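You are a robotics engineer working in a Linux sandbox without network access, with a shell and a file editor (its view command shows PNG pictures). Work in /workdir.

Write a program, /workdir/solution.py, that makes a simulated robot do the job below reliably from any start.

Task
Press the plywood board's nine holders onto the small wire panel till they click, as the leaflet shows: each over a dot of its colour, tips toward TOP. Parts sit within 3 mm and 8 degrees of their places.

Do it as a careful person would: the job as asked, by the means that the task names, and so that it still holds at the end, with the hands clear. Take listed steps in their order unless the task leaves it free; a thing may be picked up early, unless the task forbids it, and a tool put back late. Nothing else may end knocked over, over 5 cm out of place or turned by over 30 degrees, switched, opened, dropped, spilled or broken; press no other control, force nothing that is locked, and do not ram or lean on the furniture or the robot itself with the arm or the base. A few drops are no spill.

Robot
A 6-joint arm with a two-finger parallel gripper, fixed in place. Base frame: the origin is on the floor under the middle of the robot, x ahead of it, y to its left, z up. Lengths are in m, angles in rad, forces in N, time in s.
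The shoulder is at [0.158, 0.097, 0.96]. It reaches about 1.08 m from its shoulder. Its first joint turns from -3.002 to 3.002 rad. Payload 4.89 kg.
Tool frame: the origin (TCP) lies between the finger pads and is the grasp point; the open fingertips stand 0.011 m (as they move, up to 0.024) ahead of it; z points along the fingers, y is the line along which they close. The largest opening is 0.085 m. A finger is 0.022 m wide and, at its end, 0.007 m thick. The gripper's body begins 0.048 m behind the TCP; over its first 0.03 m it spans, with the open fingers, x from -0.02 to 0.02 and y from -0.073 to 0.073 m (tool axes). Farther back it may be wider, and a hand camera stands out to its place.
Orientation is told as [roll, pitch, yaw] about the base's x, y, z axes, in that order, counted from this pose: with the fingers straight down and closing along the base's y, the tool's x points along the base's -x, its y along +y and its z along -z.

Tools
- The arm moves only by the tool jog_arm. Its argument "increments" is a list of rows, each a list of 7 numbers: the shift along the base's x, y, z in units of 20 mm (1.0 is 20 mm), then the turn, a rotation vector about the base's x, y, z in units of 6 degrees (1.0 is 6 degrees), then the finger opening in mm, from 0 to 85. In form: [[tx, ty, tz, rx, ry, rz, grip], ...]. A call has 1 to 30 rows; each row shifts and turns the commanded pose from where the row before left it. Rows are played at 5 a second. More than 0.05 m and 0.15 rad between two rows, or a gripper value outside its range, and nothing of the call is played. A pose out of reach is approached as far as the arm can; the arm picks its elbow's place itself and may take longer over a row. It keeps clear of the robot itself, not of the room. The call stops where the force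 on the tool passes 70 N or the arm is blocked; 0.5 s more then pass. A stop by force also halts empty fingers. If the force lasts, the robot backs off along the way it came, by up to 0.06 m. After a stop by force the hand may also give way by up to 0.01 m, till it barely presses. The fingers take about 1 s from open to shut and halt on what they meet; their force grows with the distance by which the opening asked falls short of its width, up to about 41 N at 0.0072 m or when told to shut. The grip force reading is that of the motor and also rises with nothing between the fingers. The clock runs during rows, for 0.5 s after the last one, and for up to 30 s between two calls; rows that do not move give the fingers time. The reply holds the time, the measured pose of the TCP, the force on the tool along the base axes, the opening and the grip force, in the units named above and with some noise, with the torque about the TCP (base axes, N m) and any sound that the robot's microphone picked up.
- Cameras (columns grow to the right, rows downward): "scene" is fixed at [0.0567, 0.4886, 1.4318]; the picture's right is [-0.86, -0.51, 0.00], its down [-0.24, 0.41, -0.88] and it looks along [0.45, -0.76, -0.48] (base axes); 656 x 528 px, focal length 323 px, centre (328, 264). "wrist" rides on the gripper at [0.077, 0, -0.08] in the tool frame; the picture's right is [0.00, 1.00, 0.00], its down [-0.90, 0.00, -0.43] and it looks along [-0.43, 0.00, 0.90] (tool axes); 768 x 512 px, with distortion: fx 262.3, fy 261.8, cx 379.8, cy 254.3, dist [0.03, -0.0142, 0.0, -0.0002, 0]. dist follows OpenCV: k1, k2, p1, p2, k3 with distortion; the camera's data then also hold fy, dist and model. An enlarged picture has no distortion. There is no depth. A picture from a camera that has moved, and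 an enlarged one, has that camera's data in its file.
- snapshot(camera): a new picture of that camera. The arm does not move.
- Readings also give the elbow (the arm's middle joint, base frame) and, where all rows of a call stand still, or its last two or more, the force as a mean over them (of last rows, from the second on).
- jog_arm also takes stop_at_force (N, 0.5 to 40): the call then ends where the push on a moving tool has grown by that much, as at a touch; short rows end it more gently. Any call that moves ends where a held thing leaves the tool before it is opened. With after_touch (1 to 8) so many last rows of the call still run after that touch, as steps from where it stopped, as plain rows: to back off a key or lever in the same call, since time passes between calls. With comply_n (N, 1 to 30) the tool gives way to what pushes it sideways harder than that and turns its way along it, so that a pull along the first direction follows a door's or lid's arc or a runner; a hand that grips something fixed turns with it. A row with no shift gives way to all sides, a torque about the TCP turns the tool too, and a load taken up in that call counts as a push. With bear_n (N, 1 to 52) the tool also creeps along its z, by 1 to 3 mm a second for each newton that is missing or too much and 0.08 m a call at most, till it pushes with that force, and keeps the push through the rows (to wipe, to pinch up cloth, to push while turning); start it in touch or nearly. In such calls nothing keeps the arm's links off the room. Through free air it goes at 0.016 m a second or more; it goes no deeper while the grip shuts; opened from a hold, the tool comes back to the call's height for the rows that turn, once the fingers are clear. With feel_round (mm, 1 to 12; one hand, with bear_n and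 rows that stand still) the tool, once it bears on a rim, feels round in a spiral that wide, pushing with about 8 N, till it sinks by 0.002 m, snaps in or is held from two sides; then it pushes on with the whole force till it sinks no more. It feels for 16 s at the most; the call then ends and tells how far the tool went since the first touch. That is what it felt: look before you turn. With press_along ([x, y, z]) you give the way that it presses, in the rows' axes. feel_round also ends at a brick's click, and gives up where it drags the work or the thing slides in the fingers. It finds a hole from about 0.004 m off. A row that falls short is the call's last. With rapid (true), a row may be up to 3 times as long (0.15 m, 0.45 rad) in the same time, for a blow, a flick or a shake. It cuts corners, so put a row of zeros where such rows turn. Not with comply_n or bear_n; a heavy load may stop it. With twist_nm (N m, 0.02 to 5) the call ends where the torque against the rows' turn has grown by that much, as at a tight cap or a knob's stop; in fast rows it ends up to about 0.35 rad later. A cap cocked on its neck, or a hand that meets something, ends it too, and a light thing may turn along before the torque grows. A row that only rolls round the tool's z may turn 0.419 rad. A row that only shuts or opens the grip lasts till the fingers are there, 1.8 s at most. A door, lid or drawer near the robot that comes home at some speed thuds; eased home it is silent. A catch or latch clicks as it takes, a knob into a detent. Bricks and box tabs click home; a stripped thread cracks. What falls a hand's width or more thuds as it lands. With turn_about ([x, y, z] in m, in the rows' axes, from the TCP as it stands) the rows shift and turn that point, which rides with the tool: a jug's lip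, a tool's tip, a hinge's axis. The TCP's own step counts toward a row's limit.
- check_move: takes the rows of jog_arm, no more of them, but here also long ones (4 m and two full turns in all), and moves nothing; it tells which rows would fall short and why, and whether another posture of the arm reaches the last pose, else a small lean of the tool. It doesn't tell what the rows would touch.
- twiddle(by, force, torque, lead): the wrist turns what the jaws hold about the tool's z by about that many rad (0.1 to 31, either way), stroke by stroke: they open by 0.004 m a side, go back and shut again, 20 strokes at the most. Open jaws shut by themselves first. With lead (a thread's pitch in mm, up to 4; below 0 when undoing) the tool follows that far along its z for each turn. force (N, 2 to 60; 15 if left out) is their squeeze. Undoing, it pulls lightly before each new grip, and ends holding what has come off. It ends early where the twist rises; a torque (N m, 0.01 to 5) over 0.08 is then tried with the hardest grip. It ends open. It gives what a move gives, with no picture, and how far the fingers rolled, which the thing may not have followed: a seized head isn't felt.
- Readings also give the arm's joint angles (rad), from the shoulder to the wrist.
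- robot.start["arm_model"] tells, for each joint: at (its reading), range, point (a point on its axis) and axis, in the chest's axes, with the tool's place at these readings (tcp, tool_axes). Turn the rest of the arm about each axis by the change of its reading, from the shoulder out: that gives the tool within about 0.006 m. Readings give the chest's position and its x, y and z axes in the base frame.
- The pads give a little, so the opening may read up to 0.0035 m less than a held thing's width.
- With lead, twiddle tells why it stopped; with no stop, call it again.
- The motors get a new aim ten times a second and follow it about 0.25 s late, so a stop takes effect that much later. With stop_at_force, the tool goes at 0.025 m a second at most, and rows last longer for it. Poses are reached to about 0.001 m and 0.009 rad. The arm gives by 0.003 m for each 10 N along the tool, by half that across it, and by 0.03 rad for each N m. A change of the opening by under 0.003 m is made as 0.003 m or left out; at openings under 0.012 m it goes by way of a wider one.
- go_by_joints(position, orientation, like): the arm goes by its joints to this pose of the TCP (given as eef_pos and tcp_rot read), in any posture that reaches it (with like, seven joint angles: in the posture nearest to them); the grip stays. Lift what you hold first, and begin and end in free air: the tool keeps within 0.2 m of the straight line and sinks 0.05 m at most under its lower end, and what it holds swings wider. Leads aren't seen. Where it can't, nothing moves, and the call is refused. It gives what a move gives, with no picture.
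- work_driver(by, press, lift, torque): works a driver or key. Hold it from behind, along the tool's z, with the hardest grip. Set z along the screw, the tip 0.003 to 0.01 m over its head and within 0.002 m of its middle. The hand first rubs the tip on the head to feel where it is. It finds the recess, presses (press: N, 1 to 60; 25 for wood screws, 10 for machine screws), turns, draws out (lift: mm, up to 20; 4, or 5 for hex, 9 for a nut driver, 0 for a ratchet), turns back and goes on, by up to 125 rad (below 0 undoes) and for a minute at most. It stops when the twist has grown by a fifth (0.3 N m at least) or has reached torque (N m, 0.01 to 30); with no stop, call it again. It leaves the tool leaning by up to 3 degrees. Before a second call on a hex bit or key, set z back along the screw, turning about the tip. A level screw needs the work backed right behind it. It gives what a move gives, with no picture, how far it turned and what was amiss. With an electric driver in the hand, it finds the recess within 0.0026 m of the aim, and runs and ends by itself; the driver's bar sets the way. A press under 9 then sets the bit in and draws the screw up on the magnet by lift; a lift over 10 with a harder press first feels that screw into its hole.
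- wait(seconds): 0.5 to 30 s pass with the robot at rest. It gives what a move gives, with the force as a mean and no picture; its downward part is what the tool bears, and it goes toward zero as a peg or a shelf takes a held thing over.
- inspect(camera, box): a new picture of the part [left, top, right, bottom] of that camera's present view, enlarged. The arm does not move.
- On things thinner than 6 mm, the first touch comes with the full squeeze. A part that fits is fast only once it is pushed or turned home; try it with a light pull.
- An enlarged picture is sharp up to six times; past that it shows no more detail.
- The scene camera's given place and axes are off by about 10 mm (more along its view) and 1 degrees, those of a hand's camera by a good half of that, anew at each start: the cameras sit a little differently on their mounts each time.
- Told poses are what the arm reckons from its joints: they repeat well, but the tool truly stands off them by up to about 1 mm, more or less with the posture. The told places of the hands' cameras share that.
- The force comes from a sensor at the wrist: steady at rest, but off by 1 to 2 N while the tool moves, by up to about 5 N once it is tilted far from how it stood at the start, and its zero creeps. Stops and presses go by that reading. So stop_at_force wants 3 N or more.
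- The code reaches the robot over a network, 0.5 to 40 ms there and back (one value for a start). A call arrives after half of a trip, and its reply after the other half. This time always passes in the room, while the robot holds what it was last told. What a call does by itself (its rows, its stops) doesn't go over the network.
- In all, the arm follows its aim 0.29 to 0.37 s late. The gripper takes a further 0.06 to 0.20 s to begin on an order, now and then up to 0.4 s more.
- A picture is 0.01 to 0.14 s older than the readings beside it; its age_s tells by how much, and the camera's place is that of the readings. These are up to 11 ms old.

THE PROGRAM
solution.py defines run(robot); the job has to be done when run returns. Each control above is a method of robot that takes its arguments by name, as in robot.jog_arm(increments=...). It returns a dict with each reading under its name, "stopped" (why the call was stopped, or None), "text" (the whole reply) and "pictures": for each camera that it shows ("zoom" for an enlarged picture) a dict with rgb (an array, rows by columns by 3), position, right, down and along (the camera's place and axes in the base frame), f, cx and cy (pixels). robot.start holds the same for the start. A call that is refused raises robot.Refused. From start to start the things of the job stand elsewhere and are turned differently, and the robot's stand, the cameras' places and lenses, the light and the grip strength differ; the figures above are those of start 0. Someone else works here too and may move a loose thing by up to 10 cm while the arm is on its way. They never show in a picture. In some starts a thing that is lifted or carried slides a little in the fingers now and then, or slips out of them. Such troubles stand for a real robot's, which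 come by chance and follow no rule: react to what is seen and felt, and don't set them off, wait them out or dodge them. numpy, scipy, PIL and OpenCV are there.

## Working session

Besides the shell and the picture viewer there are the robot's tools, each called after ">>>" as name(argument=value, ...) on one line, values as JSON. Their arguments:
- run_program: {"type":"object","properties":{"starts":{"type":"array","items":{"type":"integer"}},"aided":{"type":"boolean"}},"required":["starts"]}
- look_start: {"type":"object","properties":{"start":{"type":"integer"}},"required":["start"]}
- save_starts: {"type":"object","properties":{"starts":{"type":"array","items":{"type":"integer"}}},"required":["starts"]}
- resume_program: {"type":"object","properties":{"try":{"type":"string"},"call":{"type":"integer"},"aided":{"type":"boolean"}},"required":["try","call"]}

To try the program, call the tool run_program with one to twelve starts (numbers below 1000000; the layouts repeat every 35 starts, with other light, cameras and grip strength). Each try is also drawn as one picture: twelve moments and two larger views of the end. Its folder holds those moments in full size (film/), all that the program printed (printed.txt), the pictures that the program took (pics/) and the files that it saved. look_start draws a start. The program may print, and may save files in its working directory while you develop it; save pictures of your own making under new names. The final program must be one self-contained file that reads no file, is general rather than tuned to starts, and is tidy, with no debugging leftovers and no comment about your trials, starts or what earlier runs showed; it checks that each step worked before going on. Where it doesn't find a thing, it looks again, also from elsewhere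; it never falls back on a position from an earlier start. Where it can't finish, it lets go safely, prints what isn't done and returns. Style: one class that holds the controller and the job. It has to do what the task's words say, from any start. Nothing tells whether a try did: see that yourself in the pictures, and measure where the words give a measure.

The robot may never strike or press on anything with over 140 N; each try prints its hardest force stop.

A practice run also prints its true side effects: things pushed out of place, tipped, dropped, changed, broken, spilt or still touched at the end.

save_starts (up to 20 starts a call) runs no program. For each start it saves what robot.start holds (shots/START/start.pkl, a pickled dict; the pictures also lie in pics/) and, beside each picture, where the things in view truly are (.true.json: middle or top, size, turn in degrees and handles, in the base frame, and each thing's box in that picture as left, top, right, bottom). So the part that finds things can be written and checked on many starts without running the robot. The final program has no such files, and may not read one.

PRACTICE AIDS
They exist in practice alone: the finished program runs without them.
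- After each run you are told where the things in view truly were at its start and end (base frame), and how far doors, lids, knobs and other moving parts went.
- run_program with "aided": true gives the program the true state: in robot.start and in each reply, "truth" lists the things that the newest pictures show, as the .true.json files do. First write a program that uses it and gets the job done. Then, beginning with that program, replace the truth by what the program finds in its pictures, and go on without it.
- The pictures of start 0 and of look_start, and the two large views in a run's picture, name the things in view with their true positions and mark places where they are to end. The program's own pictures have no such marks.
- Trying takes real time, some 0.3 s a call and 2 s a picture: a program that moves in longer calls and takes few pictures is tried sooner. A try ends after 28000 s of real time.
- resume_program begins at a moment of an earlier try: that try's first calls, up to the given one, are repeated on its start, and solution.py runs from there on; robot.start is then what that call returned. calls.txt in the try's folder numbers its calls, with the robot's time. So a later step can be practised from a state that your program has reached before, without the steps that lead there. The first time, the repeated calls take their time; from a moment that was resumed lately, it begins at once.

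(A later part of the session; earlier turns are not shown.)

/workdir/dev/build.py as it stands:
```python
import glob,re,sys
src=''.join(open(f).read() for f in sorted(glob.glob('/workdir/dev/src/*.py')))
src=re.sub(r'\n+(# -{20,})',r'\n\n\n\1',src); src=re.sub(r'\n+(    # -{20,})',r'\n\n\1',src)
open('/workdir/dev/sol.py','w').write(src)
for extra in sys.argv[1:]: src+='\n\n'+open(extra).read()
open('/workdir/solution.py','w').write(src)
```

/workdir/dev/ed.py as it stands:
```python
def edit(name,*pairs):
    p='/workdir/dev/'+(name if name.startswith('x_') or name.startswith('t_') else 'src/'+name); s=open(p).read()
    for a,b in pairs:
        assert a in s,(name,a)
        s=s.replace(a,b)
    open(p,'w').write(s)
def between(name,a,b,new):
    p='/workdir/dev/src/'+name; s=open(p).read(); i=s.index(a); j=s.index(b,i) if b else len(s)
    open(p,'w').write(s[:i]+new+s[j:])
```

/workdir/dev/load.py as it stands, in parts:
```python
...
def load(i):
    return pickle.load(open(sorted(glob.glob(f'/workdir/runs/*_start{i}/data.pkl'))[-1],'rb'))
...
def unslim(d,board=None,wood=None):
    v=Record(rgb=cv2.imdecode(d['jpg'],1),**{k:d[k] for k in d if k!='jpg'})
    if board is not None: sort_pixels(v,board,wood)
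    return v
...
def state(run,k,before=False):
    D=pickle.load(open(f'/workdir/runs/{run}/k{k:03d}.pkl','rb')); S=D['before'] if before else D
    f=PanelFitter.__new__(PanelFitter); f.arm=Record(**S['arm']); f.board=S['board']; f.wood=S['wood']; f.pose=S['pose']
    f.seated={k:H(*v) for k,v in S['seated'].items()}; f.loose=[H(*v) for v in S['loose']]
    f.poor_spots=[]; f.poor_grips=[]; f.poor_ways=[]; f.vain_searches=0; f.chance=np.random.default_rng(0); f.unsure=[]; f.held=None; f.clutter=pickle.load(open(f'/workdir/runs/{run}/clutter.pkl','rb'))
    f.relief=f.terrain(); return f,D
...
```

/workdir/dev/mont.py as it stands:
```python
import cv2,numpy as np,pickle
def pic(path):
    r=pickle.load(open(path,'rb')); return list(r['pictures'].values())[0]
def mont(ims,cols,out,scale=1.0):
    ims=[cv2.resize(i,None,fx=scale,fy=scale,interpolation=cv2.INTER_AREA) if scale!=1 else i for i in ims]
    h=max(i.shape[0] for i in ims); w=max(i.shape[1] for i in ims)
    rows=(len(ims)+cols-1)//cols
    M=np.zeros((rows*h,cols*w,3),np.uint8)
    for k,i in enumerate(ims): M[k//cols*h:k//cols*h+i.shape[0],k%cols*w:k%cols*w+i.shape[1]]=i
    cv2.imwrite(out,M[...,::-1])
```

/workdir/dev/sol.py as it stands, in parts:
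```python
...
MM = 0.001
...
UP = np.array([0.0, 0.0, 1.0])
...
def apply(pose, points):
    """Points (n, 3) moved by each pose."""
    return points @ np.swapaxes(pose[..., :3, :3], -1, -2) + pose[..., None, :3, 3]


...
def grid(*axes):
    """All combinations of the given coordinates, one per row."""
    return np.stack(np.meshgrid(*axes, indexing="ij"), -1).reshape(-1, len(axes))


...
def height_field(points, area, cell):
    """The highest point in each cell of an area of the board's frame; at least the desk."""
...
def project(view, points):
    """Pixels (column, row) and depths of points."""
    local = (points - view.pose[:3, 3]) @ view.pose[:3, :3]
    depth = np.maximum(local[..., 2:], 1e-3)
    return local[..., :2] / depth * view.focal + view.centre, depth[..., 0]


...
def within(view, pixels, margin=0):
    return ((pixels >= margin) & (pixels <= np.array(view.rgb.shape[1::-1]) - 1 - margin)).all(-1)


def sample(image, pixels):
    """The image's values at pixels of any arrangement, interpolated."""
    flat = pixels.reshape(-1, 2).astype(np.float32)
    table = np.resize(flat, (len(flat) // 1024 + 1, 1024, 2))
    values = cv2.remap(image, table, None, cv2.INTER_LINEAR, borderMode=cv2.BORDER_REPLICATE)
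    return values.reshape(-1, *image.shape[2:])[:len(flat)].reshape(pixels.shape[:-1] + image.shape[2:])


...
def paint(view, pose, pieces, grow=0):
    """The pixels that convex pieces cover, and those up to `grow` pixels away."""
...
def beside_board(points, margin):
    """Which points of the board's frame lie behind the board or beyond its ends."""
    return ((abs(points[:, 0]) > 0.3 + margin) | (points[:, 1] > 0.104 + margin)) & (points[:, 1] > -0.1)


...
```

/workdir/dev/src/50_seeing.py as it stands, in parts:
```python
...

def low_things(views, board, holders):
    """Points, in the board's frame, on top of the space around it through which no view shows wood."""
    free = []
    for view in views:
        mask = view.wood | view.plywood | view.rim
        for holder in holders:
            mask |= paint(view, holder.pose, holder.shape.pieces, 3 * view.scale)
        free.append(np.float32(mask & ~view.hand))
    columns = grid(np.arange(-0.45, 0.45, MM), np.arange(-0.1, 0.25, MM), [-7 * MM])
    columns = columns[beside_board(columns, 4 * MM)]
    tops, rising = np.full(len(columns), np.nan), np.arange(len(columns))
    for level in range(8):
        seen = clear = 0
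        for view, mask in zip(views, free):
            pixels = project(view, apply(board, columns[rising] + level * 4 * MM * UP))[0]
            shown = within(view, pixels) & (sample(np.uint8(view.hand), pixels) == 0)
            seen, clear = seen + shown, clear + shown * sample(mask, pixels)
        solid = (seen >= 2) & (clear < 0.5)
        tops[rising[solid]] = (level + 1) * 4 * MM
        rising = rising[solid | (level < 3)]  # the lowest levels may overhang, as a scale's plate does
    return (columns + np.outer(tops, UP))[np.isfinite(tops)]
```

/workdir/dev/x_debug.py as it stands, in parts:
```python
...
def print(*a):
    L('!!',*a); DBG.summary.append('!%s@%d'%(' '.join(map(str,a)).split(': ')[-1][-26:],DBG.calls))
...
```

View /workdir/v/flat.png

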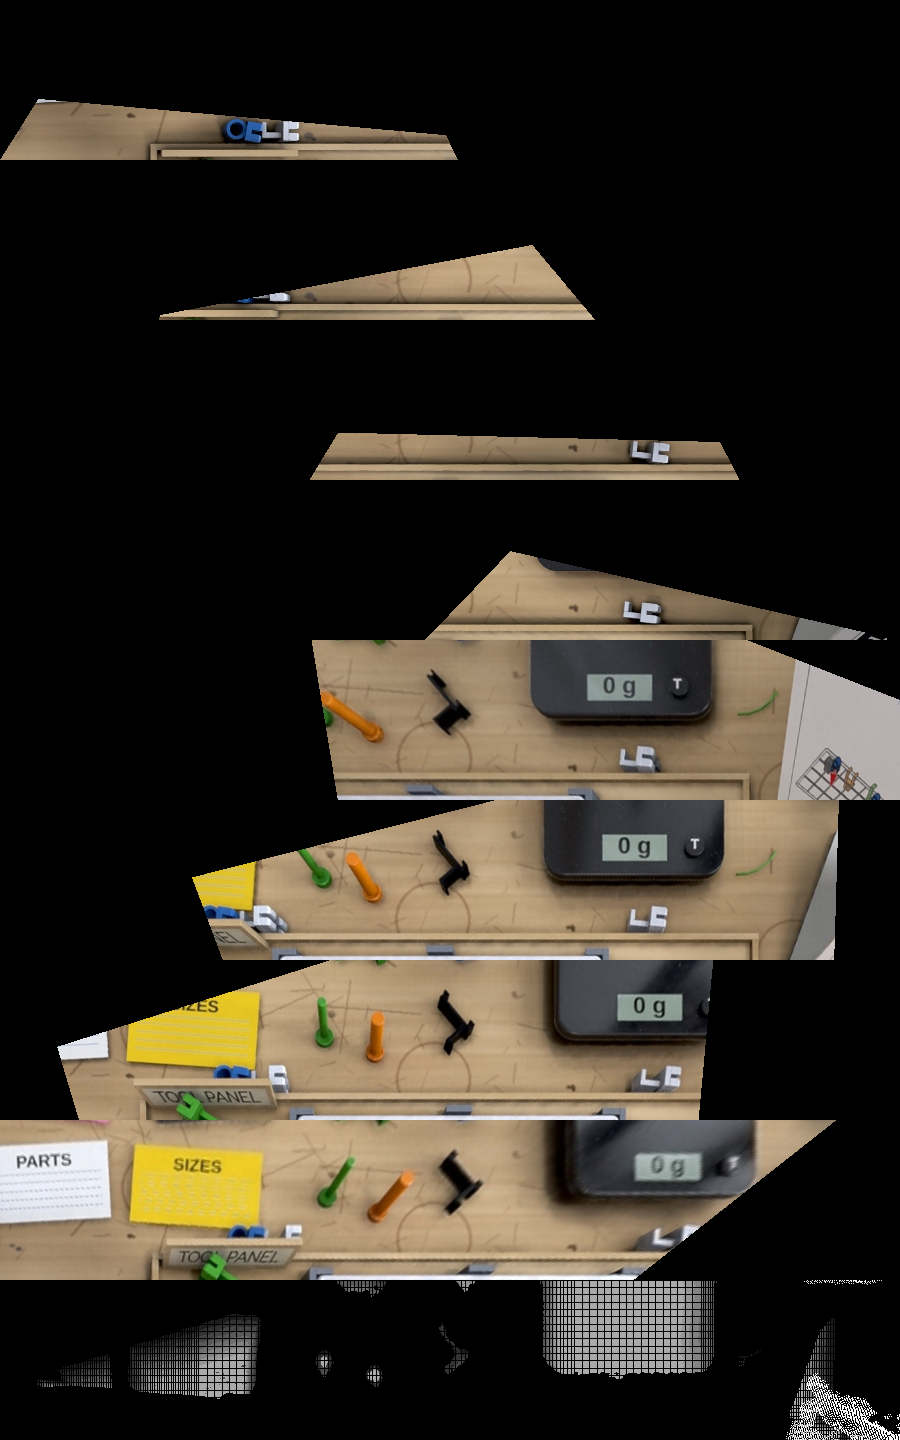

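```bash
cd /workdir/dev; export OMP_NUM_THREADS=1 PYTHONPATH=.:$PYTHONPATH; cat > t_flat2.py <<'E'
from load import *
import sys,re
ims=[]
for run in sys.argv[1:]:
    k=int(re.search(r'SURVEY#(\d+)',open(f'/workdir/runs/{run}/log.txt').read()).group(1))
    f,D=state(run,k); board=f.board
    views=[unslim(v,f.board,f.wood) for v in D['views']]
    xs,ys=np.arange(-0.45,0.45,MM),np.arange(-0.1,0.25,MM)
    P=grid(xs,ys,[-7*MM]); seen=clear=0
    for view in views:
        mask=view.wood|view.plywood|view.rim
        for h in f.loose: mask|=paint(view,h.pose,h.shape.pieces,3*view.scale)
        mask=np.float32(mask&~view.hand)
        px=project(view,apply(board,P))[0]; shown=within(view,px)&(sample(np.uint8(view.hand),px)==0)&beside_board(P,4*MM)
        seen,clear=seen+shown,clear+shown*sample(mask,px)
    foot=((seen>=2)&(clear<.5)).reshape(len(xs),-1); fr=((clear>=.5)&(clear<seen-.5)).reshape(foot.shape); ok=((seen>=2)&(clear>=.5)).reshape(foot.shape)
    lab,n=ndimage.label(foot); d,idx=ndimage.distance_transform_edt(~foot,return_indices=True); own=lab[tuple(idx)]
    ring=(d>4)&(d<8)&ok; out=[]
    for l in range(1,n+1):
        a=(lab==l).sum()
        if a>60:
            c=np.argwhere(lab==l).mean(0); r=ring&(own==l)
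            out.append('(%d,%d) a%d r%d %.2f'%(c[0]-450,c[1]-100,a,r.sum(),fr[r].mean() if r.any() else 9))
    print(run,' | '.join(out))
    ims.append(np.uint8(np.dstack([foot,fr,ok*.4]).transpose(1,0,2)[::-1][:200]*255))
mont(ims,2,'/workdir/v/flat.png',.8)
E
python3 t_flat2.py 026_start{35,37,39,45,50} 014_start1{0,1,2,3,4,6,7,8,9}; python3 - <<'E'
import json,glob
d=json.load(open(sorted(glob.glob('/workdir/shots/0/pics/*scene*.true.json')+glob.glob('/workdir/shots/0/*scene*.true.json'))[0]))
for t in (d if isinstance(d,list) else d.get('things',d)): print(str(t)[:170])
E
```

```text
026_start35 (-364,158) a1065 r385 0.00 | (-251,174) a7413 r931 0.13 | (-125,169) a257 r360 0.36 | (-75,154) a255 r360 0.41 | (7,173) a230 r440 0.36 | (177,209) a13256 r1229 0.82 | (387,69) a11954 r1273 0.50
026_start37 (-364,155) a762 r347 0.00 | (-246,169) a7309 r958 0.00 | (-124,169) a251 r360 0.50 | (-75,154) a245 r354 0.51 | (-69,246) a72 r155 0.02 | (7,170) a207 r443 0.41 | (177,207) a13720 r1118 0.72 | (390,73) a12735 r1004 0.45
026_start39 (-389,185) a7441 r1031 0.00 | (-364,246) a304 r327 0.01 | (-257,179) a9466 r1477 0.05 | (-263,247) a239 r317 0.00 | (-124,169) a256 r361 0.42 | (-75,154) a253 r355 0.46 | (-69,246) a63 r144 0.07 | (-5,197) a86 r276 0.31 | (6,171) a244 r408 0.22 | (14,247) a66 r153 0.12 | (178,208) a13663 r1213 0.49 | (389,78) a13132 r1240 0.47
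026_start45 (-362,157) a776 r267 0.00 | (-248,170) a7415 r893 0.00 | (-126,168) a201 r336 0.43 | (-76,153) a225 r342 0.46 | (7,172) a136 r428 0.54 | (177,209) a12623 r1067 0.91 | (388,71) a11398 r1248 0.48
026_start50 (-389,186) a7381 r1033 0.00 | (-362,247) a235 r276 0.00 | (-255,179) a9392 r1487 0.00 | (-274,248) a87 r190 0.00 | (-126,169) a212 r319 0.34 | (7,173) a143 r365 0.58 | (178,207) a13627 r1169 0.49 | (389,77) a13683 r1309 0.48
014_start10 (-373,152) a783 r380 0.00 | (-245,168) a6941 r840 0.05 | (-124,169) a249 r348 0.47 | (-73,154) a247 r354 0.54 | (-5,199) a79 r221 0.20 | (1,162) a71 r199 0.19 | (11,175) a137 r227 0.44 | (14,247) a69 r157 0.22 | (181,208) a12856 r1040 0.72 | (390,72) a11275 r1231 0.49
014_start11 (-385,153) a1347 r427 0.00 | (-246,169) a7151 r863 0.00 | (-125,168) a269 r360 0.34 | (-75,154) a271 r366 0.45 | (-70,246) a69 r155 0.01 | (7,170) a224 r439 0.34 | (182,209) a12433 r761 0.91 | (146,164) a144 r209 0.14 | (386,87) a11644 r1210 0.47
014_start12 (-387,188) a7085 r981 0.00 | (-356,247) a158 r203 0.00 | (-255,179) a9801 r1516 0.00 | (-124,169) a247 r354 0.39 | (-75,154) a250 r354 0.44 | (7,171) a207 r455 0.47 | (178,209) a12879 r914 0.70 | (128,165) a110 r188 0.02 | (390,78) a13340 r1141 0.45
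014_start13 (-388,187) a6710 r926 0.00 | (-361,247) a208 r247 0.00 | (-256,179) a9684 r1504 0.00 | (-279,248) a66 r153 0.00 | (-126,169) a239 r350 0.56 | (-76,156) a123 r294 0.77 | (-7,199) a75 r221 0.42 | (4,168) a174 r383 0.48 | (178,207) a13730 r1150 0.90 | (390,76) a13109 r1300 0.50
014_start14 (-392,182) a7304 r1027 0.00 | (-368,246) a455 r352 0.00 | (-256,177) a8978 r1465 0.05 | (-252,246) a475 r435 0.00 | (-126,167) a209 r336 0.46 | (-77,154) a135 r300 0.70 | (3,181) a201 r481 0.69 | (174,206) a13795 r1169 0.59 | (389,80) a13976 r1193 0.47
014_start16 (-389,186) a7184 r928 0.00 | (-359,247) a184 r268 0.01 | (-254,178) a9553 r1486 0.00 | (-269,247) a143 r234 0.00 | (-125,169) a257 r360 0.43 | (-75,154) a245 r348 0.51 | (-69,246) a61 r145 0.14 | (2,179) a325 r706 0.45 | (181,207) a13443 r1103 0.77 | (391,81) a13146 r1285 0.48
014_start17 (-389,186) a7140 r936 0.00 | (-360,247) a211 r279 0.01 | (-255,179) a9470 r1493 0.00 | (-268,248) a144 r225 0.00 | (-125,169) a272 r360 0.37 | (-75,154) a262 r360 0.45 | (-69,246) a66 r153 0.01 | (7,171) a265 r513 0.37 | (180,206) a13483 r1211 0.46 | (389,78) a13277 r1271 0.50
014_start18 (-389,188) a7143 r1028 0.00 | (-356,247) a99 r212 0.01 | (-255,180) a9867 r1508 0.03 | (-124,170) a240 r354 0.53 | (-74,156) a225 r354 0.64 | (4,181) a355 r704 0.41 | (181,208) a13425 r1086 0.72 | (392,78) a12578 r1259 0.56
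014_start19 (-358,154) a566 r279 0.00 | (-246,168) a7060 r880 0.01 | (-125,169) a253 r349 0.48 | (-75,154) a246 r360 0.54 | (-70,246) a69 r156 0.23 | (-6,200) a67 r206 0.33 | (7,171) a236 r426 0.30 | (179,209) a12911 r1064 0.81 | (385,82) a11280 r1215 0.50
{'name': 'caliper sleeve', 'centre': [0.725, 0.212, 0.878], 'size': [0.024, 0.018, 0.025], 'yaw': -104.0, 'tilt': 90, 'foot_top_z': [0.869, 0.887], 'box': [130, 350, 145,
{'name': 'pliers fork', 'centre': [0.638, -0.12, 0.872], 'size': [0.028, 0.018, 0.045], 'yaw': 10.0, 'tilt': 90, 'foot_top_z': [0.858, 0.887], 'box': [252, 291, 268, 307]
{'name': 'long clip hook', 'centre': [0.82, 0.208, 0.877], 'size': [0.018, 0.018, 0.057], 'yaw': -120.0, 'tilt': 96, 'foot_top_z': [0.865, 0.888], 'box': [101, 337, 129, 
{'name': 'long clip hook', 'centre': [0.688, -0.316, 0.873], 'size': [0.018, 0.018, 0.057], 'yaw': -25.0, 'tilt': 80, 'foot_top_z': [0.86, 0.887], 'box': [277, 264, 293, 
{'name': 'pen loop', 'centre': [0.76, -0.215, 0.878], 'size': [0.02, 0.018, 0.033], 'yaw': 79.0, 'tilt': 90, 'foot_top_z': [0.869, 0.887], 'box': [245, 270, 255, 279]}
{'name': 'pen loop', 'centre': [0.867, 0.192, 0.869], 'size': [0.02, 0.018, 0.033], 'yaw': 169.0, 'tilt': 90, 'foot_top_z': [0.86, 0.878]}
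{'name': 'short clip hook', 'centre': [0.867, 0.157, 0.869], 'size': [0.018, 0.018, 0.033], 'yaw': 91.0, 'tilt': 90, 'foot_top_z': [0.86, 0.878]}
{'name': 'short clip hook', 'centre': [0.867, -0.214, 0.869], 'size': [0.018, 0.018, 0.033], 'yaw': 85.0, 'tilt': 90, 'foot_top_z': [0.86, 0.878], 'box': [221, 264, 232, 
{'name': 'short clip hook', 'centre': [0.715, -0.282, 0.878], 'size': [0.018, 0.018, 0.033], 'yaw': 116.0, 'tilt': 90, 'foot_top_z': [0.869, 0.887], 'box': [269, 264, 276
{'name': 'small wire panel', 'centre': [0.751, -0.02, 0.879], 'size': [0.298, 0.152, 0.006], 'yaw': -90.0, 'tilt': 0, 'foot_top_z': [0.876, 0.882], 'box': [144, 274, 259,
```

View /workdir/v/flat.png

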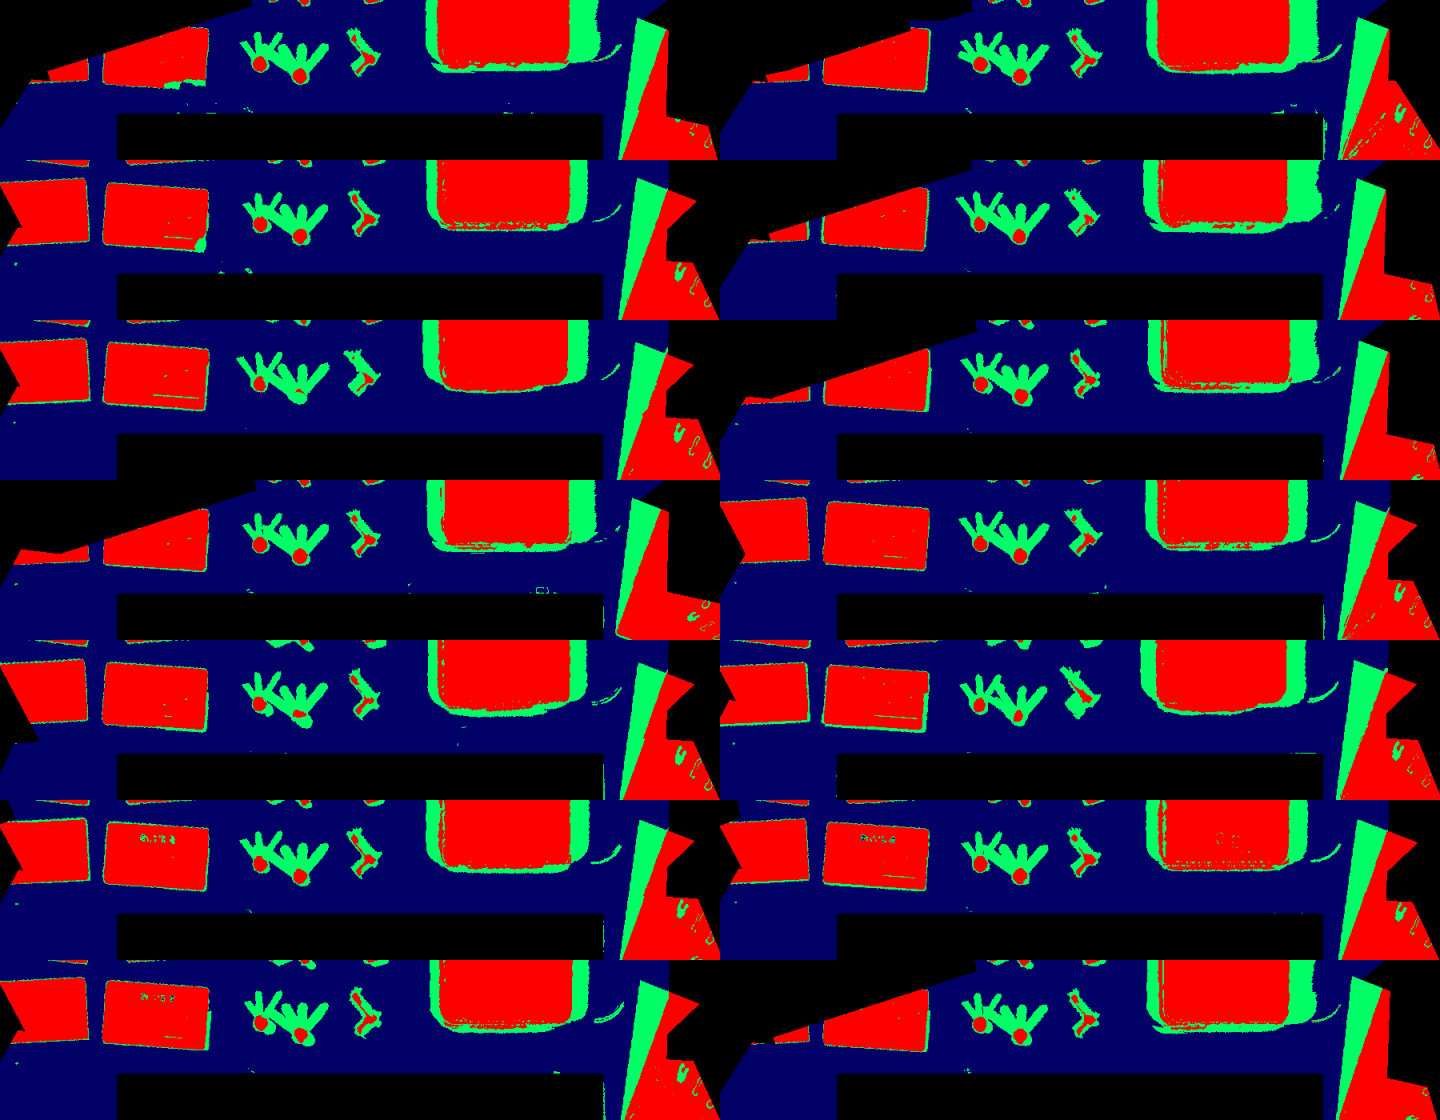

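```bash
cd /workdir/dev; export OMP_NUM_THREADS=1 PYTHONPATH=.:$PYTHONPATH; cat > t_peg.py <<'E'
from load import *
import sys,re
for run in sys.argv[1:]:
    k=int(re.search(r'SURVEY#(\d+)',open(f'/workdir/runs/{run}/log.txt').read()).group(1))
    f,D=state(run,k); board=f.board; c=f.clutter
    views=[unslim(v,f.board,f.wood) for v in D['views']]
    out=[]
    for x,y in ((-125,169),(-75,154),(7,172),(-5,198),(178,208)):
        near=np.hypot(c[:,0]-x*MM,c[:,1]-y*MM)<.015
        P=grid(np.arange(x-12,x+12)*MM,np.arange(y-12,y+12)*MM,np.arange(-7,90,2)*MM); seen=clear=0
        for view in views:
            mask=np.float32((view.wood|view.plywood|view.rim)&~view.hand)
            px=project(view,apply(board,P))[0]; shown=within(view,px)&(sample(np.uint8(view.hand),px)==0)
            seen,clear=seen+shown,clear+shown*sample(mask,px)
        s=((seen>=2)&(clear<.5)).reshape(24*24,-1).sum(0)
        out.append('map %d carve %d'%(c[near,2].max()*1e3 if near.any() else -99,-7+2*(np.argmax(s==0) if (s==0).any() else 99)))
    print(run,' | '.join(out))
E
python3 t_peg.py 026_start{35,37,39,45,50} 014_start1{0,1,2,3,4,6,7,8,9}; grep -il 'peg\|crank' -r ../shots/0 ../start0 ../runs/026_start35 2>/dev/null | head
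```

```text
026_start35 map 25 carve 29 | map 25 carve 29 | map 5 carve 3 | map 1 carve 1 | map 25 carve 51
026_start37 map 25 carve 25 | map 25 carve 27 | map 5 carve 3 | map 1 carve 1 | map 25 carve 51
026_start39 map 25 carve 27 | map 25 carve 27 | map 5 carve 3 | map 1 carve -1 | map 25 carve 67
026_start45 map 25 carve 31 | map 25 carve 29 | map 5 carve 5 | map 1 carve 1 | map 25 carve 51
026_start50 map 25 carve 27 | map 25 carve 29 | map 5 carve 5 | map 5 carve 1 | map 25 carve 63
014_start10 map 25 carve 27 | map 25 carve 25 | map 1 carve 1 | map 1 carve -1 | map 25 carve 51
014_start11 map 25 carve 29 | map 25 carve 27 | map 5 carve 3 | map 1 carve 1 | map 25 carve 49
014_start12 map 25 carve 29 | map 25 carve 27 | map 5 carve 5 | map 1 carve 1 | map 25 carve 61
014_start13 map 25 carve 27 | map 25 carve 27 | map 1 carve 1 | map 1 carve 1 | map 25 carve 63
014_start14 map 25 carve 27 | map 25 carve 29 | map 9 carve 9 | map 5 carve 3 | map 25 carve 65
014_start16 map 25 carve 29 | map 25 carve 27 | map 5 carve 5 | map 5 carve 3 | map 25 carve 63
014_start17 map 25 carve 27 | map 25 carve 27 | map 5 carve 3 | map 1 carve 1 | map 25 carve 49
014_start18 map 25 carve 29 | map 25 carve 25 | map 1 carve 1 | map 1 carve -1 | map 25 carve 67
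014_start19 map 25 carve 29 | map 25 carve 27 | map 1 carve 1 | map 1 carve -1 | map 25 carve 49
../shots/0/start.pkl
../start0/pics/000_wrist.png
../runs/026_start35/d028.jpg
../runs/026_start35/k000.jpg
../runs/026_start35/film/09_1137s.png
../runs/026_start35/film/11_1584s.png
../runs/026_start35/k011.pkl
../runs/026_start35/d043.jpg
../runs/026_start35/k005.pkl
../runs/026_start35/k004.pkl
```

```bash
cd /workdir; export OMP_NUM_THREADS=1; python3 - <<'E'
import sys; sys.path.insert(0,'dev')
from ed import *
s=open('dev/src/50_seeing.py').read()
i=s.index('def low_things')
s=s[:i]+'''def flat_patches(seen, clear):
    """The large patches of the desk whose outline is the same in all views, as that of a sheet of paper is."""
    covered = (seen >= 2) & (clear < 0.5)
    patches, count = ndimage.label(covered)
    distance, nearest = ndimage.distance_transform_edt(~covered, return_indices=True)
    around = patches[tuple(nearest)] * ((distance > 4) & (distance < 8) & (seen >= 2))
    area, border, disputed = (np.bincount(labels.ravel(), minlength=count + 1)
                              for labels in (patches, around, around * (clear < seen - 0.5)))
    return covered & ((area > 2000) & (disputed < 0.22 * border))[patches]


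def low_things(views, board, holders):
    """Points, in the board's frame, on top of the space around it through which no view shows wood."""
    free = []
    for view in views:
        mask = view.wood | view.plywood | view.rim
        for holder in holders:
            mask |= paint(view, holder.pose, holder.shape.pieces, 3 * view.scale)
        free.append(np.float32(mask & ~view.hand))

    def votes(points):
        seen = clear = 0
        for view, mask in zip(views, free):
            pixels = project(view, apply(board, points))[0]
            shown = within(view, pixels) & (sample(np.uint8(view.hand), pixels) == 0) & beside_board(points, 4 * MM)
            seen, clear = seen + shown, clear + shown * sample(mask, pixels)
        return seen, clear

    xs, ys = np.arange(-0.45, 0.45, MM), np.arange(-0.1, 0.25, MM)
    columns = grid(xs, ys, [-7 * MM])
    flat = flat_patches(*np.reshape(votes(columns), (2, len(xs), len(ys)))).ravel()
    tops = np.where(flat, 0.0, np.nan)
    rising = np.flatnonzero(beside_board(columns, 4 * MM) & ~ndimage.binary_dilation(
        flat.reshape(len(xs), len(ys)), iterations=4).ravel())
    for level in range(8):
        seen, clear = votes(columns[rising] + level * 4 * MM * UP)
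        solid = (seen >= 2) & (clear < 0.5)
        tops[rising[solid]] = (level + 1) * 4 * MM
        rising = rising[solid | (level < 3)]  # the lowest levels may overhang, as a scale's plate does
    return (columns + np.outer(tops, UP))[np.isfinite(tops)]
'''
s=s.replace('''    flat = flat_patches(*np.reshape(votes(columns), (2, len(xs), len(ys)))).ravel()
    tops = np.where(flat, 0.0, np.nan)
    rising = np.flatnonzero(beside_board(columns, 4 * MM) & ~ndimage.binary_dilation(
        flat.reshape(len(xs), len(ys)), iterations=4).ravel())
''','''    flat = flat_patches(*np.reshape(votes(columns), (2, len(xs), len(ys)))).ravel()
    tops, rising = np.where(flat, 0.0, np.nan), np.flatnonzero(beside_board(columns, 4 * MM) & ~flat)
''').replace('''    return covered & ((area > 2000) & (disputed < 0.22 * border))[patches]
''','''    flat = covered & ((area > 2000) & (disputed < 0.22 * border))[patches]
    return ndimage.binary_fill_holes(flat)
''')
open('dev/src/50_seeing.py','w').write(s)
E
python3 dev/build.py; cd dev; export PYTHONPATH=.:$PYTHONPATH; cat > t_flat3.py <<'E'
from load import *
import sys,re
ims=[]
for run in sys.argv[1:]:
    k=int(re.search(r'SURVEY#(\d+)',open(f'/workdir/runs/{run}/log.txt').read()).group(1))
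    f,D=state(run,k); board=f.board
    views=[unslim(v,f.board,f.wood) for v in D['views']]
    t=time.time(); c=low_things(views,board,f.loose); print('%.1f'%(time.time()-t),end=' ')
    hf=height_field(c+[2e-4,2e-4,0],np.array([[-.45,.05],[.45,.25]]),MM).heights
    ims.append(cv2.applyColorMap(np.uint8(np.clip((hf.T[::-1]+.009)*7000,0,255)),cv2.COLORMAP_TURBO)[...,::-1])
mont(ims,2,'/workdir/v/flat.png',.8)
E
python3 t_flat3.py 026_start{35,37,39,45,50} 014_start1{0,1,2,3,4,6,7}
```

```text
0.6 0.6 0.6 0.6 0.6 0.6 0.6 0.6 0.6 0.6 0.6 0.6 
```

View /workdir/v/flat.png

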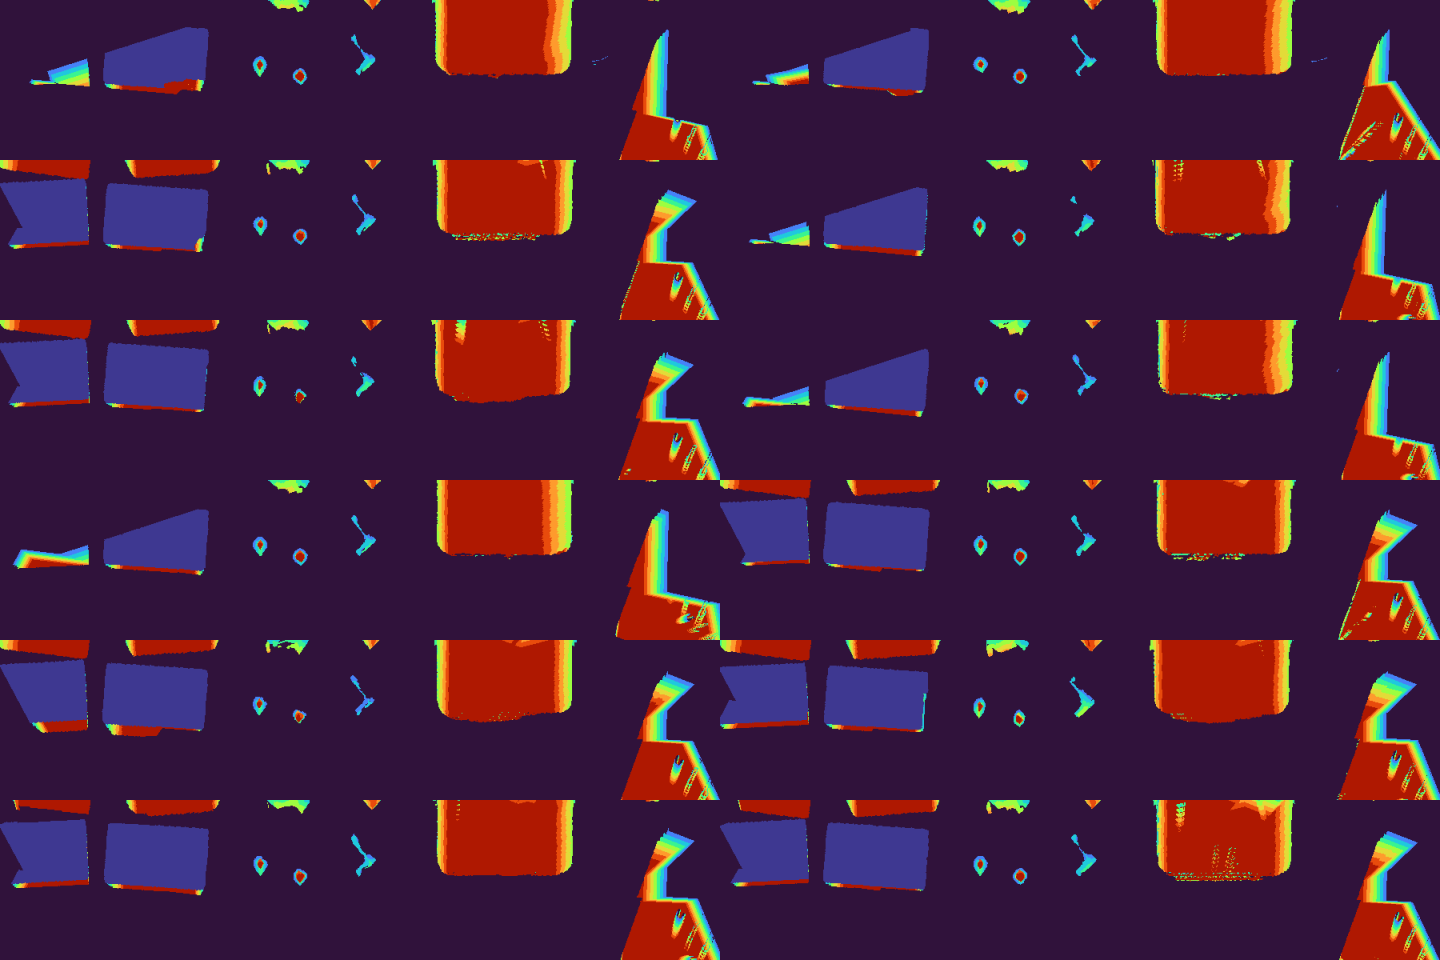

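```bash
cd /workdir; export OMP_NUM_THREADS=1; python3 - <<'E'
s=open('dev/src/50_seeing.py').read()
i=s.index('def flat_patches')
s=s[:i]+'''def count_views(views, masks, board, points):
    """For points beside the board: how many views show them, and how many of these within their masks."""
    seen = clear = 0
    for view, mask in zip(views, masks):
        pixels = project(view, apply(board, points))[0]
        shown = within(view, pixels) & (sample(np.uint8(view.hand), pixels) == 0) & beside_board(points, 4 * MM)
        seen, clear = seen + shown, clear + shown * sample(np.float32(mask & ~view.hand), pixels)
    return seen, clear


def flat_patches(seen, clear):
    """Masks of the large patches of the desk whose outline is the same in all views, as that of a card is."""
    patches, count = ndimage.label((seen >= 2) & (clear < 0.5))
    distance, nearest = ndimage.distance_transform_edt(patches == 0, return_indices=True)
    around = patches[tuple(nearest)] * ((distance > 4) & (distance < 8) & (seen >= 2))
    area, border, disputed = (np.bincount(labels.ravel(), minlength=count + 1)
                              for labels in (patches, around, around * (clear < seen - 0.5)))
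    return [patches == label for label in np.flatnonzero((area > 2000) & (disputed < 0.22 * border)) if label]


def low_things(views, board, holders):
    """Points, in the board's frame, on top of the space around it through which no view shows wood or a card."""
    free = [np.any([view.wood, view.plywood, view.rim,
                    *(paint(view, h.pose, h.shape.pieces, 3 * view.scale) for h in holders)], axis=0) for view in views]
    xs, ys = np.arange(-0.45, 0.45, MM), np.arange(-0.1, 0.25, MM)
    columns = grid(xs, ys, [-7 * MM])
    counts = np.reshape(count_views(views, free, board, columns), (2, len(xs), len(ys)))
    cards = [columns[patch.ravel()] for patch in flat_patches(*counts)]
    free = [mask | paint(view, board, cards, 4 * view.scale) for view, mask in zip(views, free)]
    tops, rising = np.full(len(columns), np.nan), np.flatnonzero(beside_board(columns, 4 * MM))
    for level in range(8):
        seen, clear = count_views(views, free, board, columns[rising] + level * 4 * MM * UP)
        solid = (seen >= 2) & (clear < 0.5)
        tops[rising[solid]] = (level + 1) * 4 * MM
        rising = rising[solid | (level < 3)]  # the lowest levels may overhang, as a scale's plate does
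    return np.vstack([(columns + np.outer(tops, UP))[np.isfinite(tops)], *cards])
'''
open('dev/src/50_seeing.py','w').write(s)
E
python3 dev/build.py; cd dev; export PYTHONPATH=.:$PYTHONPATH; python3 t_flat3.py 026_start{35,37,39,45,50} 014_start1{0,1,2,3,4,6,7}
```

```text
0.7 0.7 0.6 0.6 0.7 0.7 0.6 0.7 0.7 0.7 0.7 0.7 
```

View /workdir/v/flat.png

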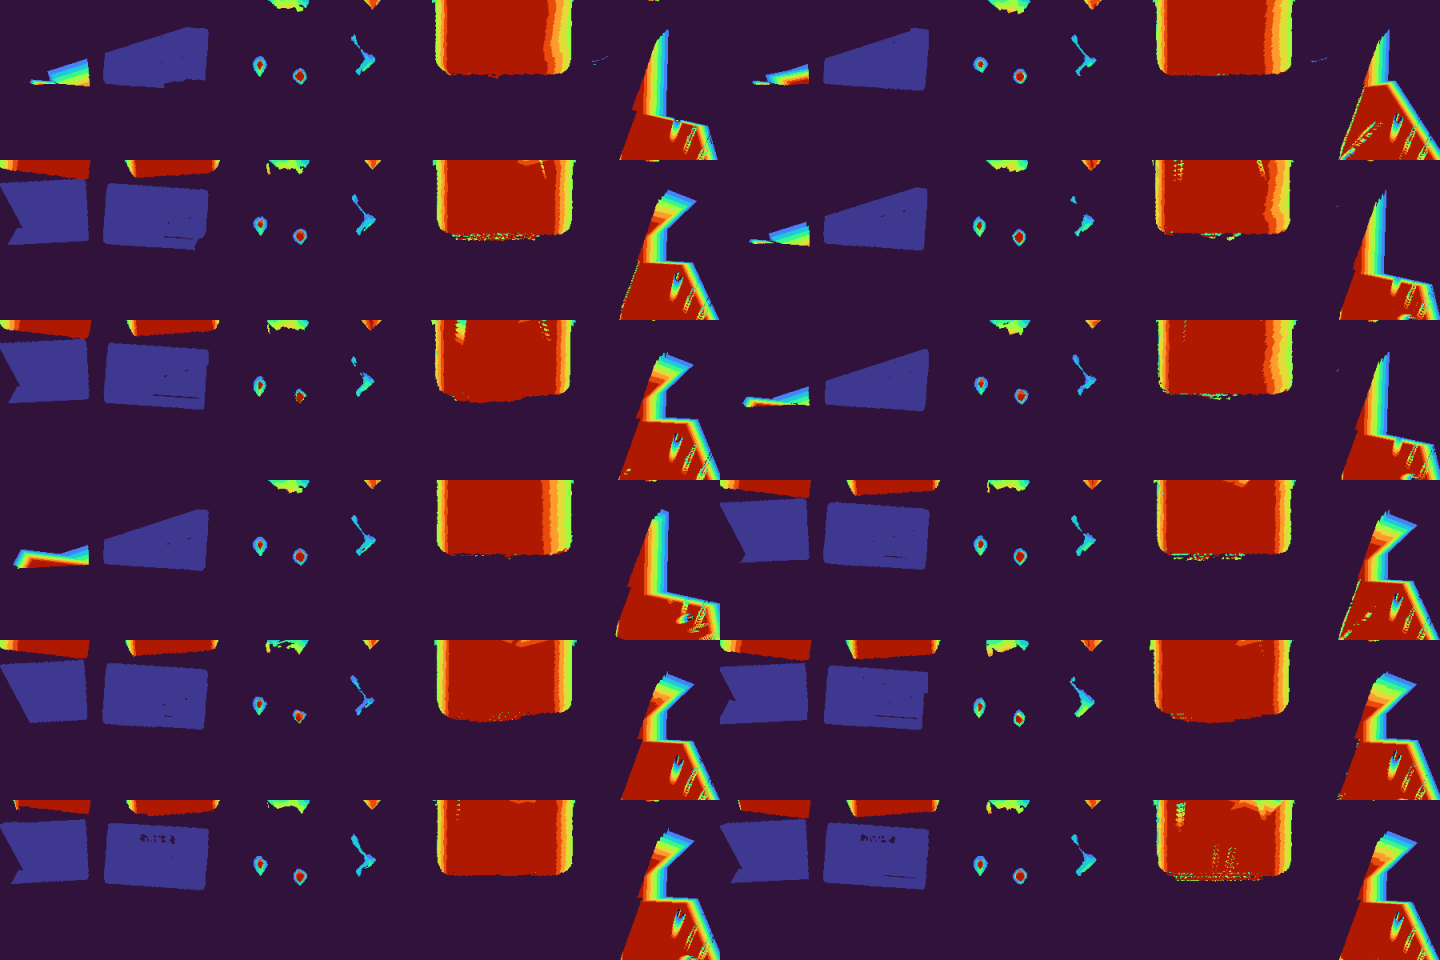

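```bash
cd /workdir; python3 dev/build.py dev/x_debug.py dev/x_watch.py; cat dev/x_watch.py
```

```text
class Abort(Exception): pass
DBG.t0=time.time(); DBG.panel=None; DBG.truth=[]; DBG.cap=5400; DBG.watch=True; DBG.lastp=None
_ga0=_Count.__getattr__
def _ga1(s,n):
    g=_ga0(s,n)
    def w(*a,**k):
        if time.time()-DBG.t0>DBG.cap: raise Abort('time cap')
        r=g(*a,**k); f=DBG.f
        if n=='inspect' and r.get('truth') and f is not None and f.wood is not None:
            DBG.truth=r['truth']
            for t in r['truth']:
                if t['name']=='small wire panel':
                    p=_mm(f,np.array(t['centre']))
                    if DBG.panel is None: DBG.panel=p; L('PANEL',t)
                    if DBG.lastp is None or abs(p-DBG.lastp).max()>.5: L('PANEL at',p,t['yaw'],t.get('tilt'),t['foot_top_z'],'call',DBG.calls); DBG.lastp=p
                    if DBG.watch and abs(p-DBG.panel).max()>2.5:
                        cv2.imwrite('abort.jpg',np.asarray(r['pictures']['zoom']['rgb'])[...,2::-1]); raise Abort('panel moved %s call %d'%(p,DBG.calls))
                if t['name'] in NAMES.values() and t['centre'][2]<.5: raise Abort('on floor')
        return r
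    return w
_Count.__getattr__=_ga1
def _tr(f,r,place):
    L('     true:',' | '.join('%s%s t%s'%(t['name'][:6],_mm(f,np.array(t['centre'])).round().astype(int),t.get('tilt')) for t in DBG.truth if t['name'] in NAMES.values() and np.linalg.norm(np.array(t['centre'])-place)<.06))
_wrap('look_closely',_tr)
```

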